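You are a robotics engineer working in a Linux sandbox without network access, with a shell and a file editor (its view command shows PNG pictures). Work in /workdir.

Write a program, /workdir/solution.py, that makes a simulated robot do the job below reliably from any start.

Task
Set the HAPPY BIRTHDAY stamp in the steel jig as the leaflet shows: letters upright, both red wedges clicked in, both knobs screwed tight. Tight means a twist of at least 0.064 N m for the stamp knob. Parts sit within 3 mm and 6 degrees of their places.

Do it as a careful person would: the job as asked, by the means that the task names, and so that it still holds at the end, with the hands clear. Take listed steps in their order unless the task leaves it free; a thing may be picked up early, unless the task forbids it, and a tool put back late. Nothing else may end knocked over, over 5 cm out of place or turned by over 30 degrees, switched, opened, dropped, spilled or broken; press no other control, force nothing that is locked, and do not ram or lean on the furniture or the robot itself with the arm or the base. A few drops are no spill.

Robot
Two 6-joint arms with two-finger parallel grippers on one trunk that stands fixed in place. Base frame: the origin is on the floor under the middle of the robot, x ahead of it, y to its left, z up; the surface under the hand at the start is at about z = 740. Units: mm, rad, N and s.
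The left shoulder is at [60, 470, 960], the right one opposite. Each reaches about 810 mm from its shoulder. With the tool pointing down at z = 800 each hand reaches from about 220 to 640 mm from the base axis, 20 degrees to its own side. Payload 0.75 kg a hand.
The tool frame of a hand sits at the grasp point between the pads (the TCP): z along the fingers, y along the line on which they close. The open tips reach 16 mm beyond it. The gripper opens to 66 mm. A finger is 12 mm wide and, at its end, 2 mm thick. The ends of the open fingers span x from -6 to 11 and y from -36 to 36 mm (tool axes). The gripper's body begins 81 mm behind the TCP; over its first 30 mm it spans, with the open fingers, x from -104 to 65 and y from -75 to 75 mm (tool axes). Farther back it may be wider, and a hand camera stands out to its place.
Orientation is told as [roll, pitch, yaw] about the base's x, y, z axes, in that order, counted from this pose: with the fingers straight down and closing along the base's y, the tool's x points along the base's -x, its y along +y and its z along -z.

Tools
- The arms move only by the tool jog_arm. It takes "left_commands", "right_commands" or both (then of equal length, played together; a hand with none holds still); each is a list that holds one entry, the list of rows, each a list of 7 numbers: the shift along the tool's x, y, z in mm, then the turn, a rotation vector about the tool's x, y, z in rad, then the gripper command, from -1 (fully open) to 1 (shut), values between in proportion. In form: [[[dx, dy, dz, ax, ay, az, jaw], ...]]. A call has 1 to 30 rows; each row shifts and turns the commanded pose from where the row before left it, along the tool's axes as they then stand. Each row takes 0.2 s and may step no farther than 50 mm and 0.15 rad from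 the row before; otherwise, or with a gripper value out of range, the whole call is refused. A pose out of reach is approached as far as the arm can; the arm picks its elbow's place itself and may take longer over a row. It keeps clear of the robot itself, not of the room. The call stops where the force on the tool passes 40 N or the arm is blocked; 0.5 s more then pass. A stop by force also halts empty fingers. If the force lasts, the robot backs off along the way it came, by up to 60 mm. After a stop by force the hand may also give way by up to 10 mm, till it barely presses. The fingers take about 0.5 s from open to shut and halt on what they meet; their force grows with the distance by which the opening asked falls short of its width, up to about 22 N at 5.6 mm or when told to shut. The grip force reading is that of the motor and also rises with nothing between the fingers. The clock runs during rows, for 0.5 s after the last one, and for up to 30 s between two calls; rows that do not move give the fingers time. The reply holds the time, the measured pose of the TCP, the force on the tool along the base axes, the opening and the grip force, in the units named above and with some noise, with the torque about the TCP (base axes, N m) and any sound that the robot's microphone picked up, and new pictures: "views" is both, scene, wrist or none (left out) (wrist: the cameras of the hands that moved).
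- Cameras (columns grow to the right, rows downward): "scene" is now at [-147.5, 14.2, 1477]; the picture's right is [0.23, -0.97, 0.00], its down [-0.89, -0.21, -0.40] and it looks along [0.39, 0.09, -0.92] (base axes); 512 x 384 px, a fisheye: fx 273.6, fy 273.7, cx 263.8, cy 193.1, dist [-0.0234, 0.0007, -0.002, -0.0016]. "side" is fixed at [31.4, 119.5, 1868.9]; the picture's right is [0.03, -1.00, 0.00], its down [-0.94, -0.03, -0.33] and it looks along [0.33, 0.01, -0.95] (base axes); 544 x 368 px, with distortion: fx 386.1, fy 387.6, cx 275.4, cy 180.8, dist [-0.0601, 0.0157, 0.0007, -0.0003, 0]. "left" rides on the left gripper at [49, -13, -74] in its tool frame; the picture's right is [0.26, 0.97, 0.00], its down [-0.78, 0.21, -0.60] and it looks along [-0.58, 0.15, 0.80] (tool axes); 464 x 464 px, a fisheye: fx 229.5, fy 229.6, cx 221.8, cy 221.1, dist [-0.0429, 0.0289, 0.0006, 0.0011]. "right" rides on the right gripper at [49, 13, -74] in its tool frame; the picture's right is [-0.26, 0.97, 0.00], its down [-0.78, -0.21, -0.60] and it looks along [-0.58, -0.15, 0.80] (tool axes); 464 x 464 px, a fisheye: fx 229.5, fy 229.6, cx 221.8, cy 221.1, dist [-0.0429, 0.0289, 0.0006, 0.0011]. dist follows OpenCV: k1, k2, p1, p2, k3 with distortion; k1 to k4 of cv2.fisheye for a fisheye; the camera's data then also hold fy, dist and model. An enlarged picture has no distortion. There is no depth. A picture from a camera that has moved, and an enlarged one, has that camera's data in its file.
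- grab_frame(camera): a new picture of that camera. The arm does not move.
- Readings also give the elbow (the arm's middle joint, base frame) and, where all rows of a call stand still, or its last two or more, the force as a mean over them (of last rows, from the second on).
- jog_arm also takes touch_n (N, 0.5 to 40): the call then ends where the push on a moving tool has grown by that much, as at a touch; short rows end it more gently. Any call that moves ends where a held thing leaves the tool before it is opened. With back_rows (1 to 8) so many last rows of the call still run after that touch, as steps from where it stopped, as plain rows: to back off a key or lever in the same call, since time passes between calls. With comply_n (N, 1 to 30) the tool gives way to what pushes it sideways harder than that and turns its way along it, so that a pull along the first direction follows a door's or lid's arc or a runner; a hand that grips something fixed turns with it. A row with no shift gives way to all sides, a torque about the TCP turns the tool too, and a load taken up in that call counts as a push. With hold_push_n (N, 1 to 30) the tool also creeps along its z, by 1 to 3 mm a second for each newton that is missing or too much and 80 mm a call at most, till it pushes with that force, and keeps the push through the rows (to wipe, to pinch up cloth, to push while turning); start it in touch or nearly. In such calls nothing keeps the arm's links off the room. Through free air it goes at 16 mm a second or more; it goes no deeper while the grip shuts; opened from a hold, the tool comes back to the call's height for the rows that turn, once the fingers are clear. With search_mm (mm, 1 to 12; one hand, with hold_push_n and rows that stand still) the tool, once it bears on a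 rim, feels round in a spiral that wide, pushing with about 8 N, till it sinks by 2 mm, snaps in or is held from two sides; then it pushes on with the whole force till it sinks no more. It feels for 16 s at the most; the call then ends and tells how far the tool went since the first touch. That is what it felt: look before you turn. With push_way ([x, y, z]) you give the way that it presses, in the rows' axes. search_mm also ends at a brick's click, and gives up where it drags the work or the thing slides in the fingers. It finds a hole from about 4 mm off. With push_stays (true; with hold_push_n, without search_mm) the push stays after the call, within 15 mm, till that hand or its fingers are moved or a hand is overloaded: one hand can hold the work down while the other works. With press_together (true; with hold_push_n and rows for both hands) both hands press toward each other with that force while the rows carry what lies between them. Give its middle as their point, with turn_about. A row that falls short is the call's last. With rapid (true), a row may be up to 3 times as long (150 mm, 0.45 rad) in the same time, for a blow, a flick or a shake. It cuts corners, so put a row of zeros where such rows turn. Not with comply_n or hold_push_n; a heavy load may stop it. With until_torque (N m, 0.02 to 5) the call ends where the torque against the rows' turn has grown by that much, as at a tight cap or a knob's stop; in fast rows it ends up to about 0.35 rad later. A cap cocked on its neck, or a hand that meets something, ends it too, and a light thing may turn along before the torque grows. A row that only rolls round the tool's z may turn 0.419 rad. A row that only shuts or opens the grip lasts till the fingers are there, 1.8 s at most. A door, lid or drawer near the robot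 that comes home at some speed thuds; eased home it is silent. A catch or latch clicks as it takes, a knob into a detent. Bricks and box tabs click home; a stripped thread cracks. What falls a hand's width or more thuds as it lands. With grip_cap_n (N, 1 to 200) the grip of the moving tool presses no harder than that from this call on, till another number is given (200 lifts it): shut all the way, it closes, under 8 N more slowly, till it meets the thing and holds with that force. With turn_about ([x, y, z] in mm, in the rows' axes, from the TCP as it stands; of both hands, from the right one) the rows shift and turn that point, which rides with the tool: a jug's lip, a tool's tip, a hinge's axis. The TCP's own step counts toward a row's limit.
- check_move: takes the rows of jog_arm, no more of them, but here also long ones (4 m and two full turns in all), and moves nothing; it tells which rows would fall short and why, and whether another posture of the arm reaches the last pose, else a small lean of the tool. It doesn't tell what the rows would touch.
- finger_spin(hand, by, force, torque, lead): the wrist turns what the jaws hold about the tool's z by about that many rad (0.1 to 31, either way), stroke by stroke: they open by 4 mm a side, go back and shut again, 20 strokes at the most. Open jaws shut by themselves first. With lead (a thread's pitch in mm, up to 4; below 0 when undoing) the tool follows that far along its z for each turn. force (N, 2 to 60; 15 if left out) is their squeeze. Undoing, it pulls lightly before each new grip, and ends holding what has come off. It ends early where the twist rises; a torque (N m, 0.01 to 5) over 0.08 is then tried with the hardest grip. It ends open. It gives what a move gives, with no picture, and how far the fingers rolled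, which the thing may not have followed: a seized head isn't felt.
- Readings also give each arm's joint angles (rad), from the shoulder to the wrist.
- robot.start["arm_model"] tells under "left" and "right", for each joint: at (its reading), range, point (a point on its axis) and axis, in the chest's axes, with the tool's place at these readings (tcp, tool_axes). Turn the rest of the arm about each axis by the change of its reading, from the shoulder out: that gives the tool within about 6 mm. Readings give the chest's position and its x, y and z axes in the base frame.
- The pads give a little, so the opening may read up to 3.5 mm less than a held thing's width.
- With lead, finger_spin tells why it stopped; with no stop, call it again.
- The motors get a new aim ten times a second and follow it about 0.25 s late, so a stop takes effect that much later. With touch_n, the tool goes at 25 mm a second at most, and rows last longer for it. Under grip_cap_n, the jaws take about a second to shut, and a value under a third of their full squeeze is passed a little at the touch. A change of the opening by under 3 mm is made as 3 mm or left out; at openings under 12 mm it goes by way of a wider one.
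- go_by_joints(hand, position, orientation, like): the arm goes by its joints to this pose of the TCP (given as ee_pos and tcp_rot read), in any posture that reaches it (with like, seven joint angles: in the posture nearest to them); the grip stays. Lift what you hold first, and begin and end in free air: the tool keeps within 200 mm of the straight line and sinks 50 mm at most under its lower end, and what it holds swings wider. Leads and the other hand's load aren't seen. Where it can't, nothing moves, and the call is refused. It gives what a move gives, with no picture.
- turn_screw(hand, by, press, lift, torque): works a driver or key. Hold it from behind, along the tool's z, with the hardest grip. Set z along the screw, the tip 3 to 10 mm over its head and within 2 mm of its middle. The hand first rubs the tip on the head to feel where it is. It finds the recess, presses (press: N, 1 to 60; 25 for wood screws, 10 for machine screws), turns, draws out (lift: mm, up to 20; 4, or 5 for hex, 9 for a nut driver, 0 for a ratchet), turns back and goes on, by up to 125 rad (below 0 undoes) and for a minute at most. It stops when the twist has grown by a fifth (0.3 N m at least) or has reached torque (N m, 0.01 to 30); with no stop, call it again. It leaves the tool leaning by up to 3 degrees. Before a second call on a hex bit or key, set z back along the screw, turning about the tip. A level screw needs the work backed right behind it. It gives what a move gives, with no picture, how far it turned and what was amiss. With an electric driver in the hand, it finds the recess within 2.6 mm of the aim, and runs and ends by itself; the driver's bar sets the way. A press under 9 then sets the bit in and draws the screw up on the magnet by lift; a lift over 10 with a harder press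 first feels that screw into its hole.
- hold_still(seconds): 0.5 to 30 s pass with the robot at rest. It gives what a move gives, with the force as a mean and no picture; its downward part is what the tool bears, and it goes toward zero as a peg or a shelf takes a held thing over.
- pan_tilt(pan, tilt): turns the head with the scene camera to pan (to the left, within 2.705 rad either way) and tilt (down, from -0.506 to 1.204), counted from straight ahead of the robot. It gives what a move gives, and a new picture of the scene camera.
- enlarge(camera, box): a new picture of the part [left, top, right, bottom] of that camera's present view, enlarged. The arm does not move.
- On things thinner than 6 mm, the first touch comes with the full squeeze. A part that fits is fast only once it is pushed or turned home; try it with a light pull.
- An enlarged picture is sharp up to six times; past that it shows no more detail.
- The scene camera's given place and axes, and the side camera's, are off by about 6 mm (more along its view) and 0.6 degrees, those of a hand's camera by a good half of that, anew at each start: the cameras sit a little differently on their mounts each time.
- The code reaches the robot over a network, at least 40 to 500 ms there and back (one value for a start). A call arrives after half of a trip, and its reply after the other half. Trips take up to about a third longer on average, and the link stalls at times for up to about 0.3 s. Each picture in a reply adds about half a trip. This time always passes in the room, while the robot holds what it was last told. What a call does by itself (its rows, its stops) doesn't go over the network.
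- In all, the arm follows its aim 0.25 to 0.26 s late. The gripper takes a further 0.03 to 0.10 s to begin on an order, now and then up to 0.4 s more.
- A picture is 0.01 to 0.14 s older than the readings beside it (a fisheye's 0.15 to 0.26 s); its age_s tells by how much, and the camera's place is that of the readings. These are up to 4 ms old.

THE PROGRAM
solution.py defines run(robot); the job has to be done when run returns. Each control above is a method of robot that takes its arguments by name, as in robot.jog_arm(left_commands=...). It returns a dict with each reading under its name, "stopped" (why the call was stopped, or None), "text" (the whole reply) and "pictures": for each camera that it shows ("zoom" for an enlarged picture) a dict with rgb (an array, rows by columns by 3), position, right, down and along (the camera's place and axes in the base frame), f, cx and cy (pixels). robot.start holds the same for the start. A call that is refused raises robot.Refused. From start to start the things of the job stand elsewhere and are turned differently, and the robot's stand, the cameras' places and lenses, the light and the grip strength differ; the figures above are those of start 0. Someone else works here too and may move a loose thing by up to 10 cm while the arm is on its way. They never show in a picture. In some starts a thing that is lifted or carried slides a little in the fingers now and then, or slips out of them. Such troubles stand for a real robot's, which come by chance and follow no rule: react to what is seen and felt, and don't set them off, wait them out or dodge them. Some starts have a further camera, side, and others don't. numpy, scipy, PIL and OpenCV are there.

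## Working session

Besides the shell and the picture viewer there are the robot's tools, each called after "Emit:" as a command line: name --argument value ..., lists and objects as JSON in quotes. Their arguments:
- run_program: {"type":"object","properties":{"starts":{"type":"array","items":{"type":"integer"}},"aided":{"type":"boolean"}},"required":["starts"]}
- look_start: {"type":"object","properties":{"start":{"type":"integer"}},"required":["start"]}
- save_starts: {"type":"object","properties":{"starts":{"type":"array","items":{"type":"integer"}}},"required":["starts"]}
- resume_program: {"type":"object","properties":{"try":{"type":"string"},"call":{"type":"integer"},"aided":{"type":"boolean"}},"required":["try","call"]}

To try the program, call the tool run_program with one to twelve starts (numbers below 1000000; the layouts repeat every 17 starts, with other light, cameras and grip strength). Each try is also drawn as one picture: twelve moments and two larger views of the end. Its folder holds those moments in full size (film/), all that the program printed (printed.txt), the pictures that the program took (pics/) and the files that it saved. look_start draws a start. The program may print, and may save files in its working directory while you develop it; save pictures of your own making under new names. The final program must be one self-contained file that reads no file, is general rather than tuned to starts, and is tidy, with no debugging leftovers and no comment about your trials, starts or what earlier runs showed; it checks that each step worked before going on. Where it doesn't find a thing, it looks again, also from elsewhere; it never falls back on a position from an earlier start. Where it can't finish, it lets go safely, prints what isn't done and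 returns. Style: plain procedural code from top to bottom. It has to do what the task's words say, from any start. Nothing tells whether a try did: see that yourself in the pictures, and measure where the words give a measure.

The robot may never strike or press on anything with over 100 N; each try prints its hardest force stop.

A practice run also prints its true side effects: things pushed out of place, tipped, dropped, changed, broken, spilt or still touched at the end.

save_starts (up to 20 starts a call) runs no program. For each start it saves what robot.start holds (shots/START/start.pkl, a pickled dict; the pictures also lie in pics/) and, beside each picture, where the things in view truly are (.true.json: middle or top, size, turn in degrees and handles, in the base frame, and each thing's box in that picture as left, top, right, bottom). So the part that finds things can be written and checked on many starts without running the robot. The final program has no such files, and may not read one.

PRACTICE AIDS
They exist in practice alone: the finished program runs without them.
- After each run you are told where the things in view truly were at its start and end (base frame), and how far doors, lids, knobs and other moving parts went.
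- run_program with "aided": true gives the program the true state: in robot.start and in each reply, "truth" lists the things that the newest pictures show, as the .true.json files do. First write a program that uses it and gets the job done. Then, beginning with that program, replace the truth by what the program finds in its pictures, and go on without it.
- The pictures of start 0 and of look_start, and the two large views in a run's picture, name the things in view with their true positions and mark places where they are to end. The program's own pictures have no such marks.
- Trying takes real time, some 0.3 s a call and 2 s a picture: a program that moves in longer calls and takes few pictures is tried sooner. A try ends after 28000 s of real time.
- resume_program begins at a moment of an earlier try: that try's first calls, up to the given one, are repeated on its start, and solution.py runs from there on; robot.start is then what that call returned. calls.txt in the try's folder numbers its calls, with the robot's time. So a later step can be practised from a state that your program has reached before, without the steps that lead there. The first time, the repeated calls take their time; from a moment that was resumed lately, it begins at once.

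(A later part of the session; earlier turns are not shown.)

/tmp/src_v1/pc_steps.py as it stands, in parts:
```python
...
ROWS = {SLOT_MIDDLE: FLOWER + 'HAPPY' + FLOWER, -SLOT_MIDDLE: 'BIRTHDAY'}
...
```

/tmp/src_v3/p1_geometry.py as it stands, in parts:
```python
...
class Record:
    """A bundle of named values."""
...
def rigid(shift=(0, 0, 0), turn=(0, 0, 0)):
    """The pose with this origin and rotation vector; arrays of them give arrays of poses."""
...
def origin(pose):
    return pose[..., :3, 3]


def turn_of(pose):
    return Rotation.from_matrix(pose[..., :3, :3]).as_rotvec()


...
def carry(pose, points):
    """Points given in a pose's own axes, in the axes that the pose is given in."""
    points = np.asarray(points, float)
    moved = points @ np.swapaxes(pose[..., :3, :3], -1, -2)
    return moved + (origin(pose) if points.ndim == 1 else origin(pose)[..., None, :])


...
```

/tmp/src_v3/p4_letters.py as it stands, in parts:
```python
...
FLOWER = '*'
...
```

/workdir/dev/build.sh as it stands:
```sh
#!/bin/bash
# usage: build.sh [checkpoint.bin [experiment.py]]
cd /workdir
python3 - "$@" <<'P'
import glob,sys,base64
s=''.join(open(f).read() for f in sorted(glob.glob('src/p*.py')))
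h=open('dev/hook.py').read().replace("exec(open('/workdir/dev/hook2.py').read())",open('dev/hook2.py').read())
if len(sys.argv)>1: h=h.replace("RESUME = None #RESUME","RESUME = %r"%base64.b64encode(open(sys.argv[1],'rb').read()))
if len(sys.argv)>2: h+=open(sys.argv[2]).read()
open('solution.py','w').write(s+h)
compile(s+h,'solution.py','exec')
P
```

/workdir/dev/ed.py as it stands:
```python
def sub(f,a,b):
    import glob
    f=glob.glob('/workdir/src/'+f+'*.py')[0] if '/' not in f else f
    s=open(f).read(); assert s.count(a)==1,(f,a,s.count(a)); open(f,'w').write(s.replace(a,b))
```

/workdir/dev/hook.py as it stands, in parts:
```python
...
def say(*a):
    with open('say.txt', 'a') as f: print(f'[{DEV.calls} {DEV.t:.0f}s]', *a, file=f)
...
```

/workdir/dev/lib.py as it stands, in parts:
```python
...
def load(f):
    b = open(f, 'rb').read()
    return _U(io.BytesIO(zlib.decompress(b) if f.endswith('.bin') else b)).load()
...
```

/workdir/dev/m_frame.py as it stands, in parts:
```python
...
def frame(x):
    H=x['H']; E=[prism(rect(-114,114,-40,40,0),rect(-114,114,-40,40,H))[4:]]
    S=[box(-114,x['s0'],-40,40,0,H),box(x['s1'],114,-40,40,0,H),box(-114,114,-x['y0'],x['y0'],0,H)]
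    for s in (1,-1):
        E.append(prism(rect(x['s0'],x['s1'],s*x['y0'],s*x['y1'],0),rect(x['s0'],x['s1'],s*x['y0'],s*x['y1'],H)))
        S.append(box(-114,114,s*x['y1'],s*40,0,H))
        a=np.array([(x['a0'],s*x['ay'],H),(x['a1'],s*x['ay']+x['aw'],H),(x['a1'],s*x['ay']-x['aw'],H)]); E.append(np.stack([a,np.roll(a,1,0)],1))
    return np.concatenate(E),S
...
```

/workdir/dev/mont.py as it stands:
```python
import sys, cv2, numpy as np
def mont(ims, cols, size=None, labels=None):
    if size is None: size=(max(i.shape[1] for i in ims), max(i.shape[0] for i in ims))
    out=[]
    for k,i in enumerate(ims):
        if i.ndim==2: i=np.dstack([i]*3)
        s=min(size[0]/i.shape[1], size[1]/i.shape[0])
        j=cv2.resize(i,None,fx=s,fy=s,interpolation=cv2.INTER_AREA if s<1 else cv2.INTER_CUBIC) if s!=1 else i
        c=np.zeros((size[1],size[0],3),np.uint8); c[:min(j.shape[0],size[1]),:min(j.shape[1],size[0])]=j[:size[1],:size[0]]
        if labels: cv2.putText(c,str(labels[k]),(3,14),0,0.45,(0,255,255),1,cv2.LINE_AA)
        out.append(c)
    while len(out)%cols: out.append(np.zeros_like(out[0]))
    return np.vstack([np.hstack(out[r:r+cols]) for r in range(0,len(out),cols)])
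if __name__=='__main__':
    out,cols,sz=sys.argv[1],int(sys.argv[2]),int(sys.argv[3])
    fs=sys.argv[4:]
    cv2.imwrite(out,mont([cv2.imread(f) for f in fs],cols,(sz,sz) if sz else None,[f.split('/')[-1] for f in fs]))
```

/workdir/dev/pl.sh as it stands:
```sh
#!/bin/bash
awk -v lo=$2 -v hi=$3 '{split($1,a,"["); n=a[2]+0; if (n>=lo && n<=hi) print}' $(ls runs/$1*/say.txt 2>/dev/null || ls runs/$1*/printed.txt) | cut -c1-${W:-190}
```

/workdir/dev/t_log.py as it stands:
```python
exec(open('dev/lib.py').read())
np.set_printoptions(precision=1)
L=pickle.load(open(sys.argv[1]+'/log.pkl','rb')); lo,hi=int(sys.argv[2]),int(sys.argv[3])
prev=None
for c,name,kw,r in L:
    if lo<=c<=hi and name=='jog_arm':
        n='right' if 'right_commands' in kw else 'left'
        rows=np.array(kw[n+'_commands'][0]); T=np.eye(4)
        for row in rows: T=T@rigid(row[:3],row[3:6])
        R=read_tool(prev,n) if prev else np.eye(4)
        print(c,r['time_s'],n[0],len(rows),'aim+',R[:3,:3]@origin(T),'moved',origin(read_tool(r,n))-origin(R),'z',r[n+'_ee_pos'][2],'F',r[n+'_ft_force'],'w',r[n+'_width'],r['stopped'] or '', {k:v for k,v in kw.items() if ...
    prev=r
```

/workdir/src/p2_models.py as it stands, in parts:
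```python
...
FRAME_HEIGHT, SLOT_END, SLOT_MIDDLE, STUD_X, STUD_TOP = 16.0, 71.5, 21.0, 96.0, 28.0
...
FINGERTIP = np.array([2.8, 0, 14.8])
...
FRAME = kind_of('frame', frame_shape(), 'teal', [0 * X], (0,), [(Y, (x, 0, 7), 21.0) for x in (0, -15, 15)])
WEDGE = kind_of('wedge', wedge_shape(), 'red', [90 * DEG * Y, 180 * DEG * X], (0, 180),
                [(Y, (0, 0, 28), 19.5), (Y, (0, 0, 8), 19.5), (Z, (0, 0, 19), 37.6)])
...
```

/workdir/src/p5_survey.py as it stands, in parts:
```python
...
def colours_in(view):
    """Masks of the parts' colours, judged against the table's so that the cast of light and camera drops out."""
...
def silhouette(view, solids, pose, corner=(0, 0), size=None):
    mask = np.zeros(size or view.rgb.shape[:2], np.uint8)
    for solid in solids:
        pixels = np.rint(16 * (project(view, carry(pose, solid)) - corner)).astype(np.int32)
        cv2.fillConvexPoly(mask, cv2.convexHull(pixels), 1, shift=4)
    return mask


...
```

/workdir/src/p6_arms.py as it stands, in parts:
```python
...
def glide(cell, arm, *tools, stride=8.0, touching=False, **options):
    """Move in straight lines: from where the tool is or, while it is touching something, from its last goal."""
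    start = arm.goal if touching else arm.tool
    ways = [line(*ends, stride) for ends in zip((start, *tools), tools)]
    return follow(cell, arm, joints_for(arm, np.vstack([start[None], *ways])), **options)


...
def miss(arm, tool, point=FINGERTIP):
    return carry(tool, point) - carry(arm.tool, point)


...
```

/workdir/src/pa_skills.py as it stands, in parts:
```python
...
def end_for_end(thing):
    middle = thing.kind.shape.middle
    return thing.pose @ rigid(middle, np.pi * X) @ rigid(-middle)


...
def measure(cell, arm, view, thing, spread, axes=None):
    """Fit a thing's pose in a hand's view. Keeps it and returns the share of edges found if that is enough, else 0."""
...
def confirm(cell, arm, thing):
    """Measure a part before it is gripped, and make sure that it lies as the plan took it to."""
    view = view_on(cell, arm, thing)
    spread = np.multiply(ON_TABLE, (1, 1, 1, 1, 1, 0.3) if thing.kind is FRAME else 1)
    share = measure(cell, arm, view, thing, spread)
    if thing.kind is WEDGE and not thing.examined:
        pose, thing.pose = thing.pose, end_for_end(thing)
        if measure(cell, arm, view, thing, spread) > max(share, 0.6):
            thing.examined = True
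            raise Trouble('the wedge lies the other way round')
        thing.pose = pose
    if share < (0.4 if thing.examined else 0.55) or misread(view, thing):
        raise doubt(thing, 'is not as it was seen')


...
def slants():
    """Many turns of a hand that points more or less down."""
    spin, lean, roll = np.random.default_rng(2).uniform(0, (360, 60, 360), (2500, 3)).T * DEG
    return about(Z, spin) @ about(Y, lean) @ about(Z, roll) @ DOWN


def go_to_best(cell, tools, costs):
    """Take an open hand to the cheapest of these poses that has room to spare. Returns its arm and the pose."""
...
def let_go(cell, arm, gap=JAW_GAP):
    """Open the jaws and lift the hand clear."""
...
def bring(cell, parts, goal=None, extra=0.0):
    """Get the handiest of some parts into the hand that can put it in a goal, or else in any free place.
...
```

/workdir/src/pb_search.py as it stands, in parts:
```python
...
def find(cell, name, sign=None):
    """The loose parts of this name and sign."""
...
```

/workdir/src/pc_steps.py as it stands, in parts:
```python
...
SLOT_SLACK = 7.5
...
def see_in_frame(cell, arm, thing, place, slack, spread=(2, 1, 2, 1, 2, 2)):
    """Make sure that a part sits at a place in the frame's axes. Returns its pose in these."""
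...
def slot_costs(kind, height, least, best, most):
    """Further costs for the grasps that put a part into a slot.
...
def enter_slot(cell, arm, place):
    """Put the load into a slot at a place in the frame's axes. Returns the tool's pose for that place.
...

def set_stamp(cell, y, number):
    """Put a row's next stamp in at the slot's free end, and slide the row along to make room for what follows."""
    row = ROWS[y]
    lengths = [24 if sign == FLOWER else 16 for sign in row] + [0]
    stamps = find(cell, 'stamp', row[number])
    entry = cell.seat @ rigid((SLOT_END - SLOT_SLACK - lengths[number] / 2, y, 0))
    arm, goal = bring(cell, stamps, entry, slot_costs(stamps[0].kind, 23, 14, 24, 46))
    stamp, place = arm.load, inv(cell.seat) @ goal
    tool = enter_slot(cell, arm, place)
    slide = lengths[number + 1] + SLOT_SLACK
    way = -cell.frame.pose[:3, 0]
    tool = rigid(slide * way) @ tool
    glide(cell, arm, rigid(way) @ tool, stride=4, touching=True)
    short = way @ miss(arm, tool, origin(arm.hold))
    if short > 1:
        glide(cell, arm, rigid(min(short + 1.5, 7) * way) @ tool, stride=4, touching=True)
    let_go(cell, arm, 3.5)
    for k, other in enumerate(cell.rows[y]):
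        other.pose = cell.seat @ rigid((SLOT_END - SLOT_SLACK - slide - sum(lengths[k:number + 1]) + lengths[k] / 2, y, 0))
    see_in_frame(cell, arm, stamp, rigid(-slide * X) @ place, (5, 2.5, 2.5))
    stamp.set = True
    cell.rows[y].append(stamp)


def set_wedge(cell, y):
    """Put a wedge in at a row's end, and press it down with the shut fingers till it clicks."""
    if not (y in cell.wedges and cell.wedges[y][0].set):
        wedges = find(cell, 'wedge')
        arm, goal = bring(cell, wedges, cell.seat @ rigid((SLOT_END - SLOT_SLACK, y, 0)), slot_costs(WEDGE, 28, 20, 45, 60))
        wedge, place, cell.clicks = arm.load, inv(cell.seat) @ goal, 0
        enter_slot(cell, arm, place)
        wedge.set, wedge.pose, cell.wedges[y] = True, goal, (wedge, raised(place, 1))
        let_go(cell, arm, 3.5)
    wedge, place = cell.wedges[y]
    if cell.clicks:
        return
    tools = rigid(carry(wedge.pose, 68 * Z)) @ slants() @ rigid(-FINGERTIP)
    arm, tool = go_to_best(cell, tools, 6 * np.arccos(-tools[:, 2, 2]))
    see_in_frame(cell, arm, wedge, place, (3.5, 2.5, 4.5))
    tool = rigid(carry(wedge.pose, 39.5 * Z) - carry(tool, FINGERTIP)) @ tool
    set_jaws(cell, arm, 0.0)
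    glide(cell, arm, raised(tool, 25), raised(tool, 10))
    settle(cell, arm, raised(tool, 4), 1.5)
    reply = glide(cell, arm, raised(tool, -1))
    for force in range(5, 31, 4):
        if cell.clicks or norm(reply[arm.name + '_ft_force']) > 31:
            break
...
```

View /tmp/m.png

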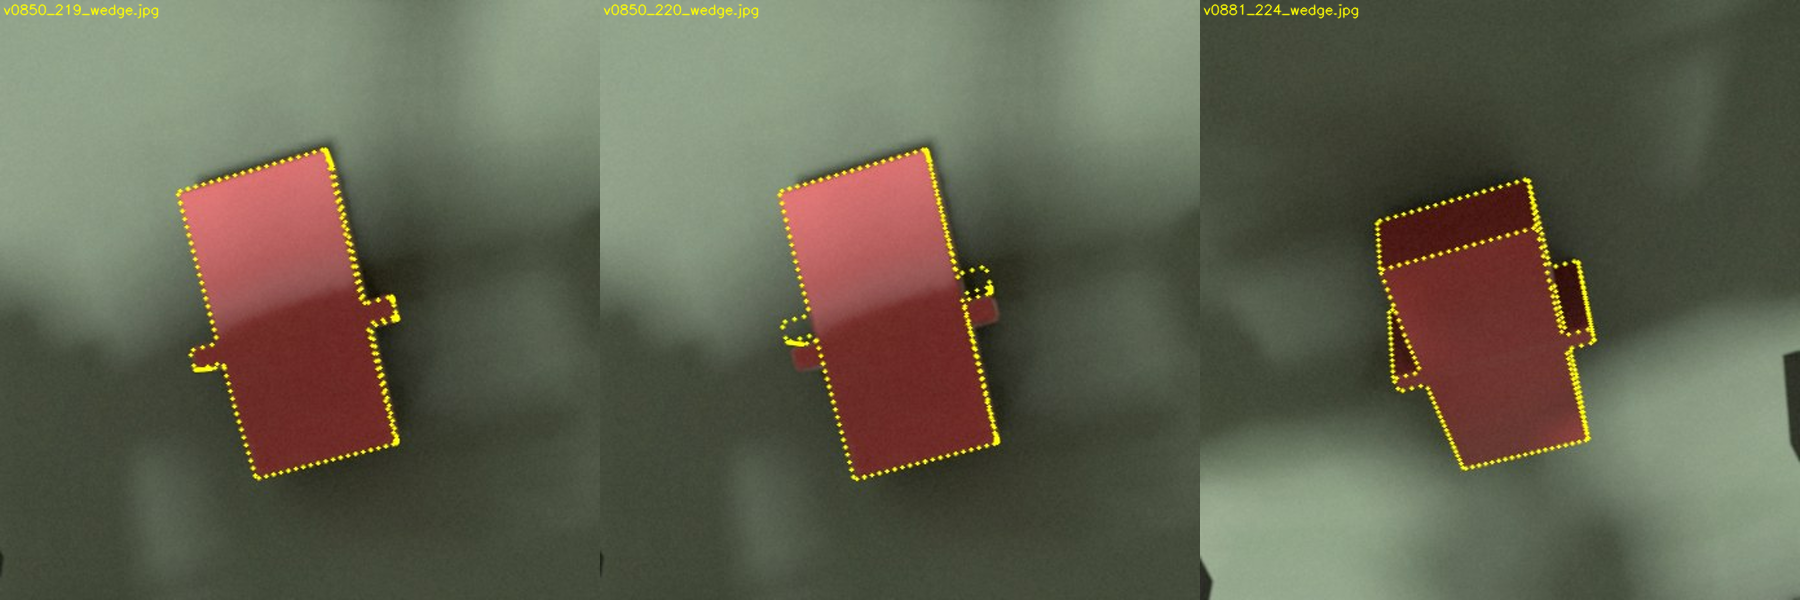

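```bash
cd /workdir; cat dev/t_fing.py | head -20; cat > dev/t_flip.py <<'E'
exec(open('/workdir/dev/lib.py').read())
def rd(f):
    png,v,name,sign,pose,spread,axes,screens,p,share=load(f)
    return Record(rgb=cv2.imdecode(png,1),**v),name,sign,pose,spread,axes,screens,p,share
for run in sorted(glob.glob('runs/02[5-6]*')):
    vs=sorted(glob.glob(run+'/v*_wedge.jpg')); out=[]
    for a,b in zip(vs,vs[1:]):
        ca,cb=(x.split('/')[-1][1:5] for x in (a,b))
        if ca!=cb: continue
        r=[]
        for x in (a,b):
            view,*_,p,share=rd(run+'/f'+x.split('/')[-1][1:9]+'.pkl')
            red=colours_in(view)['red']; s=silhouette(view,WEDGE.shape.solids,p)>0
            r.append((s!=red).sum()/s.sum()*100)
        out.append('%.1f/%.1f'%tuple(r))
    print(run,*out)
E
python3 dev/t_flip.py
```

```text
exec(open('/workdir/dev/lib.py').read())
def rd(f):
    png, v, name, sign, pose, spread, axes, screens, p, share = load(f)
    return Record(rgb=cv2.imdecode(png, 1), **v), name, sign, pose, spread, axes, screens, p, share
if __name__ == '__main__':
    ims = []
    for run in sorted(glob.glob('runs/025*')):
        fs = sorted(glob.glob(run + '/v*H.jpg'))
        fs = [f for f in fs if f[:-4].endswith(('HH', 'fH', 'wedgeH', 'knobH', 'AH'))]
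        for f in fs[1::len(fs) // 3][:3]:
            view, name, sign, pose, spread, axes, screens, p, share = rd(run + '/f' + f.split('/v')[1][:8] + '.pkl')
            im = (255 * (view.rgb[..., ::-1] / 255.) ** 0.55).astype(np.uint8).copy()
            for k, side in enumerate((-1, 1)):
                for solid, col in zip(finger_solids(side), ((0, 255, 255), (255, 0, 255))):
                    m = silhouette(view, [solid], screens[2 * k][1])
                    cv2.drawContours(im, cv2.findContours(m, cv2.RETR_LIST, cv2.CHAIN_APPROX_NONE)[0], -1, col, 1)
            cv2.putText(im, str(carry(inv(axes), origin(view.pose)).round(1)), (5, 40), 0, 0.7, (0, 255, 0), 2)
            ims.append(cv2.resize(im, (450, 450)))
    cv2.imwrite('/tmp/m.png', np.vstack([np.hstack(ims[k::3]) for k in range(3)]))
runs/025_start101 5.6/13.4 5.4/12.6
runs/025_start102 6.9/13.2 7.0/11.0 37.7/35.1
runs/025_start103 32.3/35.6 5.5/19.7
runs/025_start104 11.2/14.3 42.5/38.3 5.5/9.5 45.9/50.0
runs/026_start105 6.4/13.7 4.5/12.1
runs/026_start106 8.6/13.6 8.4/14.0
runs/026_start107 8.4/13.3 7.4/11.3 5.7/13.5
runs/026_start108 7.8/14.6 7.1/20.2
runs/026_start109
runs/026_start110 9.4/13.5 23.8/24.5 10.0/13.4 15.3/22.8
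runs/026_start111 7.2/14.1 8.2/13.4 3.4/8.6 5.6/9.5 7.4/21.1
runs/026_start112 6.6/14.1 23.5/28.9
```

```bash
cd /workdir; python3 - <<'E'
exec(open('dev/ed.py').read())
sub('pa',"""        pose, thing.pose = thing.pose, end_for_end(thing)
        if measure(cell, arm, view, thing, spread) > max(share, 0.6):
            thing.examined = True
""","""        pose, thing.pose = thing.pose, end_for_end(thing)
        reversed_share, red = measure(cell, arm, view, thing, spread), colours_in(view)['red']
        first, second = (silhouette(view, WEDGE.shape.solids, trial) > 0 for trial in (pose, thing.pose))
        if reversed_share > max(share + 2 * ((second != red).sum() - (first != red).sum()) / first.sum(), 0.6):
            thing.examined = True
""")
E
dev/pl.sh 026_start110 560 640 | head -60; python3 dev/t_log.py runs/026_start110 570 584;  ls runs/026_start110/v05[789]*
```

```text
[561 1167s]   fit r stampD share 1.00 [-0.23  1.17  0.73] [ 0.17  0.18 -0.36] z 0.7 w 66.0
[568 1179s]   fit r stampDH share 0.88 [-0.56 -0.1  -0.64] [-0.4   0.13 -0.42] z 38.9 w 18.9
[570 1182s]   fit r stampDH share 0.84 [-0.03  0.1   0.11] [-0.04  0.26  0.01] z 55.3 w 18.9
[570 1182s]   fit r frame share 0.91 [0.65 1.59 0.02] [-0.46  0.18  0.09] z 8.0 w 18.9
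[572 1184s]   fit r stampDH share 0.83 [ 0.19  0.07 -0.21] [-0.21 -0.22  0.12] z 35.9 w 18.9
[572 1184s]   fit r frame share 0.92 [ 0.62  1.64 -0.16] [-0.57  0.21  0.01] z 7.9 w 18.9
[576 1194s]     glide 3 miss [-0.42  2.21 -0.87] [-0.08  0.01 -0.38] [-8.0, -4.1, 2.8]
[577 1195s]     glide 1 miss [0.6  2.55 0.03] [ 0.04 -0.26  0.07] [-5.3, -3.0, 4.3]
[578 1198s]     glide 1 miss [0.12 4.25 0.05] [ 0.11 -0.01 -0.16] [-8.0, -7.7, 4.3]
[579 1200s]     glide 1 miss [-0.36  3.46 -0.39] [ 0.1  -0.01 -0.28] [-9.6, -8.7, 5.2]
[584 1208s]   fit r frame share 0.97 [0.42 1.76 0.15] [-0.03 -0.42  0.24] z 8.2 w 66.0
[584 1208s]   fit r stampD share 0.75 [-0.17 -0.52  2.8 ] [-2.32  0.27 -0.01] z 10.8 w 66.0
[584 1208s]   IN FRAME [-0.25 -1.25  2.82] [-2.32  0.27 -0.01]
[584 1208s] TROUBLE the stamp does not sit in its place 
[592 1213s] survey {'leaflet': 0, 'jig': 0, 'frame': 0, 'wedge': 2, 'knob': 2} AEKLY []
[596 1230s]   POSE stamp share 0.64 [ 433.03 -162.88  767.6 ] was [ 433.98 -161.43  766.02] axes z [ 0.18 -0.04  0.98] cpu 34
[596 1230s]   READ D 0.11 [ 0.18 -0.04  0.98]
[596 1230s] PLAN stamp D [ 432. -166.] ('right', 'tilt 6', np.float64(20.0), 4.5, True, array([311., -74.]), 2.9)
[599 1270s]   fit r stampD share 0.98 [ 0.63 -1.15 -1.32] [ 0.11 -0.39  1.08] z 8.6 w 66.0
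[606 1282s]   fit r stampDH share 0.81 [ 2.39 -0.15 -0.05] [-1.72 10.16  0.4 ] z 36.2 w 18.9
[609 1292s]   fit r stampDH share 0.93 [-0.16  0.32 -0.47] [ 0.11 -0.37 -0.04] z 36.8 w 18.9
[616 1306s] PLAN stamp D [311. -74.] ('right', 'tilt 15', np.float64(20.0), 4.5, True, array([ 433., -187.]), 3.2)
[618 1312s]   fit r stampD share 0.94 [ 1.63 -0.68  0.5 ] [-0.02 -0.25 -0.27] z 0.5 w 66.0
[625 1324s]   fit r stampDH share 0.90 [-1.14 -0.13  0.55] [ 0.08  0.53 -0.28] z 37.7 w 18.9
[627 1329s]   fit r stampDH share 0.83 [ 0.84  0.58 -1.21] [-1.31  0.72  0.27] z 54.2 w 18.9
[627 1329s]   fit r frame share 0.88 [0.03 1.4  0.12] [-0.14  0.24  0.15] z 8.1 w 18.9
[630 1333s]   fit r stampDH share 0.80 [-0.85 -0.47  0.96] [ 0.98 -1.26 -0.39] z 34.2 w 18.9
[630 1333s]   fit r stampDH share 0.80 [-0.01 -0.01  0.02] [0.03 0.   0.01] z 34.2 w 18.9
[630 1333s]   fit r frame share 0.93 [0.08 1.31 0.05] [-0.45  0.38  0.02] z 8.1 w 18.9
[632 1340s]     glide 3 miss [-0.8  -1.34 -0.1 ] [-0.25  0.1   0.  ] [-8.5, -5.5, 1.8]
[633 1341s]     glide 1 miss [-0.3  -1.13 -0.08] [-0.01 -0.45  0.27] [-8.1, -4.9, 4.2]
[634 1344s]     glide 1 miss [-1.34 -1.07 -0.04] [-0.17  0.02  0.32] [-9.0, -7.9, 2.7]
[639 1352s]   fit r frame share 0.94 [ 0.61  1.65 -0.08] [-0.16  0.14  0.38] z 7.9 w 66.0
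[639 1352s]   fit r stampD share 0.70 [-1.25 -0.41  1.28] [-1.29 -1.64 -0.67] z 9.4 w 66.0
[639 1352s]   IN FRAME [-0.73 -0.82  1.29] [-1.29 -1.64 -0.67]
[639 1352s] STEP 17 set_stamp -21.0 6
[639 1352s] PLAN stamp A [ 635. -253.] ('right', 'tilt 20', np.float64(20.0), 4.5, False, array([304., -79.]), 5.8)
571 1184.4 r 5 aim+ [-0.2  0.3 -5.8] moved [ -1.   -2.1 -19.7] z 811.8 F [8.8, 5.4, -4.6] w 18.9  
573 1186.5 r 3 aim+ [ -5.5  -2.8 -22. ] moved [ 0.3 -1.2 -6.9] z 804.9 F [3.1, 0.0, 4.2] w 18.9  
574 1187.9 r 3 aim+ [ 5.1  6.6 20.9] moved [-2.1  3.9  1.7] z 806.6 F [1.3, 1.3, -7.8] w 18.9  
575 1189.4 r 3 aim+ [ -1.6  -6.  -10.9] moved [ 1.9 -2.2  0.6] z 807.2 F [1.6, 2.1, -0.2] w 18.9  
576 1193.7 r 17 aim+ [ -1.1  -1.1 -21.8] moved [  0.6  -2.5 -14.6] z 792.6 F [-8.0, -4.1, 2.8] w 18.9  
577 1195.4 r 4 aim+ [ 2.3  0.4 -7. ] moved [ 0.1 -0.3 -7.9] z 784.7 F [-5.3, -3.0, 4.3] w 18.9  
578 1198.0 r 9 aim+ [-2.2 24.5 -0.8] moved [ 0.4 22.7 -0.3] z 784.4 F [-8.0, -7.7, 4.3] w 18.9  
579 1199.5 r 3 aim+ [-0.   3.7 -0.1] moved [0.5 4.5 0.4] z 784.8 F [-9.6, -8.7, 5.2] w 18.9  
580 1201.0 r 3 aim+ [ 2.5 -2.7  8.4] moved [-0.1  0.1  0. ] z 784.8 F [6.9, 5.9, -1.0] w 18.9  
581 1203.7 r 4 aim+ [0. 0. 0.] moved [-0.2  0.2  0. ] z 784.8 F [2.5, 1.2, 0.7] w 27.9  
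582 1205.7 r 6 aim+ [ 3.3  1.8 39.4] moved [-2.  -3.2 27.8] z 812.6 F [-0.1, 0.8, -6.9] w 27.9  
583 1207.6 r 4 aim+ [0. 0. 0.] moved [0.9 0.6 1.3] z 813.9 F [6.0, 5.4, -5.0] w 66.0  
runs/026_start110/v0570_135_stampDH.jpg
runs/026_start110/v0570_136_frame.jpg
runs/026_start110/v0572_137_stampDH.jpg
runs/026_start110/v0572_138_frame.jpg
runs/026_start110/v0584_139_frame.jpg
runs/026_start110/v0584_140_stampD.jpg
runs/026_start110/v0592_141_survey.jpg
runs/026_start110/v0596_142_pose.jpg
runs/026_start110/v0596_143_pose.jpg
runs/026_start110/v0599_144_stampD.jpg
```

```bash
cd /workdir; cat > dev/t_inframe.py <<'E'
import re,glob,sys,numpy as np,os
np.set_printoptions(suppress=True,precision=2,linewidth=200)
R={}
for run in sorted(sum([glob.glob(a) for a in sys.argv[1:]],[])):
    f=run+'/say.txt' if os.path.exists(run+'/say.txt') else run+'/printed.txt'
    L=open(f).read().split('\n')
    for a,b in zip(L,L[1:]):
        if 'IN FRAME' in b:
            k=re.search(r'fit . (stamp|wedge|knob)\S* share (\S+)',a)
            v=[float(x) for x in re.findall(r'-?\d+\.\d*',b.split('IN FRAME')[1])]
            if k: R.setdefault(k[1],[]).append(v+[float(k[2])])
for k,v in R.items():
    v=np.array(v); print(k,len(v)); 
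    for q in (0,2,50,98,100): print('  ',q,np.percentile(v,q,axis=0))
E
python3 dev/t_inframe.py 'runs/02[56]*'; python3 dev/mont.py /tmp/m.png 3 600 runs/026_start110/v0584_140_stampD.jpg runs/026_start110/v0596_142_pose.jpg runs/026_start110/v0596_143_pose.jpg
```

```text
stamp 166
   0 [-4.15 -1.25 -0.12 -2.32 -2.76 -1.59  0.46]
   2 [-3.07 -1.16  0.1  -2.15 -1.94 -1.32  0.52]
   50 [ 0.63 -0.32  0.77 -0.7  -0.38 -0.25  0.68]
   98 [2.55 0.69 1.95 0.66 2.3  1.15 0.86]
   100 [2.79 0.81 2.82 1.65 3.25 1.35 0.88]
wedge 22
   0 [-0.85 -0.14  0.29 -0.64 -0.5  -0.52  0.51]
   2 [-0.5  -0.14  0.42 -0.58 -0.36 -0.46  0.53]
   50 [ 0.95  0.34  1.3  -0.02  0.28 -0.03  0.7 ]
   98 [1.15 1.46 2.6  0.67 0.48 1.56 0.82]
   100 [1.16 1.6  2.66 0.81 0.48 1.8  0.83]
knob 442
   0 [-0.73 -1.5  -2.3  -1.11 -0.71 -0.01  0.72]
   2 [-0.4  -0.19 -1.15 -0.96 -0.52 -0.01  0.76]
   50 [ 0.08  0.   -0.36  0.11 -0.07 -0.    0.92]
   98 [0.68 0.19 0.51 0.55 0.59 0.01 0.98]
   100 [0.82 0.6  1.56 0.9  0.73 0.01 1.  ]
```

View /tmp/m.png

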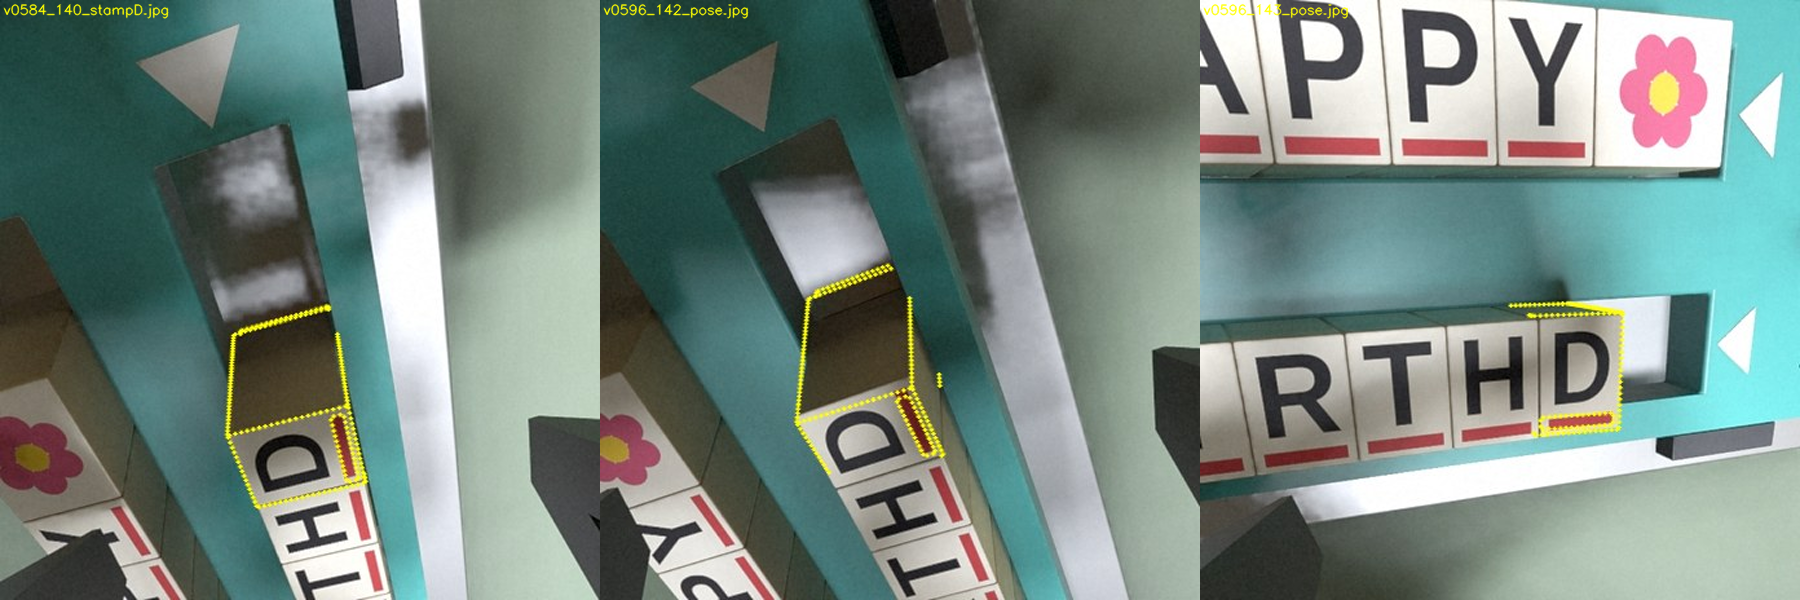

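```bash
cd /workdir; grep -H LOWER runs/02[56]*/printed.txt | sed 's#runs/##; s#/printed.txt##'; dev/pl.sh 026_start105 60 135 | grep -v survey | head -50
```

```text
025_start101:[85 218s]   LOWER 2 [0.43 2.51 6.69] [ 1.51 -0.05 -0.3 ]
025_start101:[87 223s]   LOWER 4 [0.49 1.74 6.12] [ 0.56 -0.29 -0.14]
025_start101:[89 227s]   LOWER 6 [-0.73  1.5   5.33] [ 0.73 -0.59  0.17]
025_start102:[89 190s]   LOWER 2 [-0.46  0.46  0.24] [0.24 0.02 0.14]
025_start103:[91 226s]   LOWER 2 [-0.44  0.67  1.88] [0.63 1.28 0.2 ]
025_start104:[86 200s]   LOWER 2 [ 1.28 -0.1   0.56] [0.26 0.36 0.13]
026_start105:[95 197s]   LOWER 0 [-0.9   1.81  5.23] [0.52 1.   0.3 ]
026_start105:[97 200s]   LOWER 2 [-0.53  1.58  3.29] [0.58 1.71 0.08]
026_start105:[99 204s]   LOWER 4 [-0.59  1.48  2.88] [0.3  1.9  0.24]
026_start105:[101 208s]   LOWER 6 [0.18 1.47 2.53] [0.69 1.68 0.26]
026_start106:[94 196s]   LOWER 0 [-1.05  0.    5.45] [0.38 0.77 0.32]
026_start106:[96 199s]   LOWER 2 [-0.9   1.22  3.5 ] [0.05 1.68 0.09]
026_start106:[98 202s]   LOWER 4 [0.13 0.86 0.66] [-0.22  0.41  0.01]
026_start107:[91 204s]   LOWER 0 [ 0.03  1.04 -0.05] [0.78 0.11 0.02]
026_start108:[90 193s]   LOWER 0 [-1.66  1.33  6.11] [0.41 0.45 0.49]
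026_start108:[92 196s]   LOWER 2 [-4.84  0.29  5.21] [0.32 1.77 0.19]
026_start108:[94 200s]   LOWER 4 [0.76 0.77 1.39] [-0.39  0.97 -0.04]
026_start110:[89 215s]   LOWER 0 [ 1.3   0.02 -0.33] [-0.29  0.34 -0.04]
026_start111:[131 273s]   LOWER 0 [-0.98  1.73  5.66] [0.92 0.02 0.13]
026_start111:[133 277s]   LOWER 2 [-0.03  0.5   1.68] [0.37 0.34 0.06]
026_start112:[90 202s]   LOWER 0 [0.1  0.25 4.25] [ 0.61 -0.05  0.29]
026_start112:[92 206s]   LOWER 2 [0.19 0.23 0.57] [ 0.09 -0.04  0.12]
[60 134s] adjust 4 37 (array([-0.45, -0.09, -0.12,  1.29, -0.3 ,  2.94]), array([-1.51, -0.89, -3.78]), array([-0.54,  0.23, -0.15])) (array([-0.48, -0.18,  0.5 ,  1.59, -1.16, -2.67]), arra
[61 144s] STEP 2 fetch_hemmed_in
[68 144s] STEP 3 set_frame
[68 144s] PLAN frame None [ 618. -328.] ('right', 'tilt 5', np.float64(21.0), 4.5, True, array([453., -31.]), 4.1)
[70 158s]   fit r frame share 0.71 [ 0.86 -1.08 -0.54] [-0.04  0.09  0.26] z -0.6 w 65.9
[80 173s]     settle 6 [-0.07  0.44  0.25] [-0.11  0.03 -0.11]
[83 178s]   fit r frameH share 0.84 [0.69 0.04 0.1 ] [0.65 0.45 0.15] z 45.6 w 20.6
[85 182s]   fit r frameH share 0.76 [ 0.15 -0.13  0.04] [-0.17  0.02 -0.02] z 48.9 w 20.6
[85 182s]   fit r frameH share 0.74 [-0.04 -0.04  0.01] [-0.12  0.03  0.  ] z 48.9 w 20.6
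[92 192s]     settle 6 [ 0.06  0.5  -0.86] [ 0.03  0.06 -0.24]
[94 197s]     glide 10 miss [-1.6  -1.43 -5.77] [0.16 0.21 0.18] [-5.9, -9.5, 9.6]
[95 197s]   fit r frameH share 0.66 [-0.13 -0.08 -0.32] [-0.27  1.17 -0.49] z 13.3 w 20.6
[95 197s]   fit r frameH share 0.65 [-0.01 -0.02 -0.02] [-0.1  -0.   -0.01] z 13.3 w 20.6
[95 197s]   LOWER 0 [-0.9   1.81  5.23] [0.52 1.   0.3 ]
[96 200s]     glide 10 miss [-1.58 -0.78 -3.97] [ 0.03 -0.01  0.29] [12.1, 11.6, -4.5]
[97 200s]   fit r frameH share 0.63 [ 0.17  0.01 -0.11] [-0.28  0.58  0.1 ] z 11.4 w 20.6
[97 200s]   fit r frameH share 0.63 [ 0.01 -0.05  0.05] [-0.15  0.03  0.02] z 11.3 w 20.6
[97 200s]   LOWER 2 [-0.53  1.58  3.29] [0.58 1.71 0.08]
[98 204s]     glide 10 miss [-1.03 -0.41 -3.27] [ 0.25 -0.19  0.1 ] [11.9, 9.9, -3.5]
[99 204s]   fit r frameH share 0.60 [-0.03  0.06 -0.17] [0.09 0.41 0.04] z 11.0 w 20.6
[99 204s]   fit r frameH share 0.62 [-0.02  0.06  0.01] [ 0.13  0.02 -0.03] z 10.9 w 20.6
[99 204s]   LOWER 4 [-0.59  1.48  2.88] [0.3  1.9  0.24]
[100 208s]     glide 10 miss [-1.34  0.07 -2.95] [0.05 0.34 0.15] [16.3, 16.1, -3.8]
[101 208s]   fit r frameH share 0.66 [-0.08 -0.06  0.14] [ 0.14 -0.41 -0.06] z 10.6 w 20.8
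[101 208s]   fit r frameH share 0.65 [-0.01  0.    0.  ] [0.03 0.01 0.  ] z 10.6 w 20.8
[101 208s]   LOWER 6 [0.18 1.47 2.53] [0.69 1.68 0.26]
[106 215s]   fit r frame share 0.61 [-0.48 -1.88 -5.35] [-1.    1.09 -0.04] z 8.0 w 65.8
[106 215s] STEP 4 set_stamp 21.0 0
[106 215s] PLAN stamp * [653. 258.] ('left', 'tilt 25', np.float64(24.0), 4.5, False, array([313., -51.]), 5.7)
[106 215s] PLAN stamp * [ 559. -106.] ('right', 'tilt 20', np.float64(20.0), 4.5, True, array([475., -84.]), 3.6)
[108 219s]   fit r stampf share 0.91 [ 1.49 -0.04  1.06] [ 0.13  0.01 -3.14] z 1.1 w 65.8
[116 231s]   fit r stampfH share 0.85 [0.15 0.39 0.34] [-0.8   0.46 -0.44] z 34.2 w 18.9
[118 237s]   fit r stampfH share 0.79 [-0.06 -0.35 -0.22] [ 0.73 -0.16  0.34] z 61.8 w 18.9
[118 237s]   fit r stampfH share 0.80 [ 0.01 -0.   -0.01] [ 0.05 -0.01  0.04] z 61.8 w 18.9
[118 237s]   fit r frame share 0.92 [-0.71  1.05  0.11] [0.04 0.14 0.13] z 8.2 w 18.9
[122 241s]   fit r stampfH share 0.78 [ 0.2   0.11 -0.02] [0.02 0.15 0.25] z 35.8 w 18.9
[122 241s]   fit r stampfH share 0.78 [ 0. -0. -0.] [0.01 0.   0.02] z 35.8 w 18.9
[122 241s]   fit r frame share 0.90 [-0.58  0.83  0.04] [0.05 0.22 0.1 ] z 8.1 w 18.9
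[125 248s]     glide 3 miss [-0.69  0.71 -0.55] [-0.24 -0.11 -0.21] [-12.6, -9.2, 3.0]
[126 250s]     glide 1 miss [-1.17 -1.6  -3.88] [-0.52  0.    0.24] [-0.6, 0.3, 5.1]
[127 252s]     glide 1 miss [-0.69  2.37 -0.56] [-0.06 -0.19 -0.28] [-11.7, -10.5, 2.2]
[128 254s]     glide 1 miss [-0.54  1.63 -1.26] [-0.06 -0.09 -0.36] [-12.5, -11.5, 2.7]
[133 260s]   fit r frame share 0.84 [-0.19  1.7   0.42] [ 0.23  0.2  -0.04] z 8.5 w 65.8
[133 260s]   fit r stampf share 0.70 [ 1.89 -0.58  2.26] [-0.54 -1.59  0.01] z 10.6 w 65.8
[133 260s]   IN FRAME [ 2.39 -0.75  2.26] [-0.54 -1.59  0.01]
[133 260s] STEP 5 set_stamp 21.0 1
[133 260s] PLAN stamp H [ 290. -389.] ('right', 'tilt 15', np.float64(20.0), 4.5, True, array([475., -88.]), 3.8)
[133 260s] PLAN stamp H [389.  13.] ('left', 'tilt 15', np.float64(20.0), 4.5, False, array([299., -44.]), 5.8)
```

```bash
cd /workdir; python3 - <<'E'
exec(open('dev/ed.py').read())
old=open('src/pc_steps.py').read()
a=old.index('def set_stamp(cell, y, number):'); b=old.index('def set_wedge(')
new='''def hover_over(cell, thing):
    """Take an open hand, pointing down as nearly as it can, over a part in the frame. Returns its arm and pose."""
    tools = rigid(carry(thing.pose, 68 * Z)) @ slants() @ rigid(-FINGERTIP)
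    return go_to_best(cell, tools, 6 * np.arccos(-tools[:, 2, 2]))


def insert_stamp(cell, y, number):
    """Put a row's next stamp in at the slot's free end, and slide the row along to make room for what follows."""
    row = ROWS[y]
    lengths = [24 if sign == FLOWER else 16 for sign in row] + [0]
    stamps = find(cell, 'stamp', row[number])
    entry = cell.seat @ rigid((SLOT_END - SLOT_SLACK - lengths[number] / 2, y, 0))
    arm, goal = bring(cell, stamps, entry, slot_costs(stamps[0].kind, 23, 14, 24, 46))
    stamp, place = arm.load, inv(cell.seat) @ goal
    tool = enter_slot(cell, arm, place)
    slide = lengths[number + 1] + SLOT_SLACK
    way = -cell.frame.pose[:3, 0]
    tool = rigid(slide * way) @ tool
    glide(cell, arm, rigid(way) @ tool, stride=4, touching=True)
    short = way @ miss(arm, tool, origin(arm.hold))
    if short > 1:
        glide(cell, arm, rigid(min(short + 1.5, 7) * way) @ tool, stride=4, touching=True)
    stamp.set, cell.rows[y][number:] = True, [stamp]
    for k, other in enumerate(cell.rows[y]):
        x = SLOT_END - SLOT_SLACK - slide - sum(lengths[k:number + 1]) + lengths[k] / 2
        other.place = rigid((x, y, 0), turn_of(place if other is stamp else other.place))
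    let_go(cell, arm, 3.5)
    for other in cell.rows[y]:
        other.pose = cell.seat @ other.place
    return arm


def set_stamp(cell, y, number):
    if number < len(cell.rows[y]) and cell.rows[y][number].set:
        arm, _ = hover_over(cell, cell.rows[y][number])
    else:
        arm = insert_stamp(cell, y, number)
    see_in_frame(cell, arm, cell.rows[y][number], (6, 3, 4.5))


'''
print(old[a:b])
E
```

```text
def set_stamp(cell, y, number):
    """Put a row's next stamp in at the slot's free end, and slide the row along to make room for what follows."""
    row = ROWS[y]
    lengths = [24 if sign == FLOWER else 16 for sign in row] + [0]
    stamps = find(cell, 'stamp', row[number])
    entry = cell.seat @ rigid((SLOT_END - SLOT_SLACK - lengths[number] / 2, y, 0))
    arm, goal = bring(cell, stamps, entry, slot_costs(stamps[0].kind, 23, 14, 24, 46))
    stamp, place = arm.load, inv(cell.seat) @ goal
    tool = enter_slot(cell, arm, place)
    slide = lengths[number + 1] + SLOT_SLACK
    way = -cell.frame.pose[:3, 0]
    tool = rigid(slide * way) @ tool
    glide(cell, arm, rigid(way) @ tool, stride=4, touching=True)
    short = way @ miss(arm, tool, origin(arm.hold))
    if short > 1:
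        glide(cell, arm, rigid(min(short + 1.5, 7) * way) @ tool, stride=4, touching=True)
    let_go(cell, arm, 3.5)
    for k, other in enumerate(cell.rows[y]):
        other.pose = cell.seat @ rigid((SLOT_END - SLOT_SLACK - slide - sum(lengths[k:number + 1]) + lengths[k] / 2, y, 0))
    see_in_frame(cell, arm, stamp, rigid(-slide * X) @ place, (5, 2.5, 2.5))
    stamp.set = True
    cell.rows[y].append(stamp)
```

```bash
cd /workdir; python3 - <<'E'
exec(open('dev/ed.py').read())
old=open('src/pc_steps.py').read()
a=old.index('def set_stamp(cell, y, number):'); b=old.index('def set_wedge(')
new='''def hover_over(cell, thing):
    """Take an open hand, pointing down as nearly as it can, over a part in the frame. Returns its arm and pose."""
    tools = rigid(carry(thing.pose, 68 * Z)) @ slants() @ rigid(-FINGERTIP)
    return go_to_best(cell, tools, 6 * np.arccos(-tools[:, 2, 2]))


def set_stamp(cell, y, number):
    """Put a row's next stamp in at the slot's free end, and slide the row along to make room for what follows."""
    row, lengths = cell.rows[y], [24 if sign == FLOWER else 16 for sign in ROWS[y]] + [0]
    slide = lengths[number + 1] + SLOT_SLACK
    ends = SLOT_END - SLOT_SLACK - slide - np.cumsum(lengths[number::-1])[::-1]
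    places = [rigid((end + length / 2, y, 0)) for end, length in zip(ends, lengths)]
    if number < len(row) and row[number].set:
        arm, _ = hover_over(cell, row[number])
    else:
        stamps = find(cell, 'stamp', ROWS[y][number])
        costs = slot_costs(stamps[0].kind, 23, 14, 24, 46)
        arm, goal = bring(cell, stamps, cell.seat @ rigid(slide * X) @ places[-1], costs)
        stamp, tool = arm.load, enter_slot(cell, arm, inv(cell.seat) @ goal)
        way = -cell.frame.pose[:3, 0]
        tool = rigid(slide * way) @ tool
        glide(cell, arm, rigid(way) @ tool, stride=4, touching=True)
        short = way @ miss(arm, tool, origin(arm.hold))
        if short > 1:
            glide(cell, arm, rigid(min(short + 1.5, 7) * way) @ tool, stride=4, touching=True)
        let_go(cell, arm, 3.5)
        stamp.set, row[number:] = True, [stamp]
        for other, place in zip(row, places):
            other.pose = cell.seat @ place
    see_in_frame(cell, arm, row[number], places[-1], (6, 3, 4.5))


'''
open('src/pc_steps.py','w').write(old[:a]+new+old[b:])
sub('pc',"""    tools = rigid(carry(wedge.pose, 68 * Z)) @ slants() @ rigid(-FINGERTIP)
    arm, tool = go_to_best(cell, tools, 6 * np.arccos(-tools[:, 2, 2]))
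""","""    arm, tool = hover_over(cell, wedge)
""")
E
dev/build.sh
```

```text
(no output)
```

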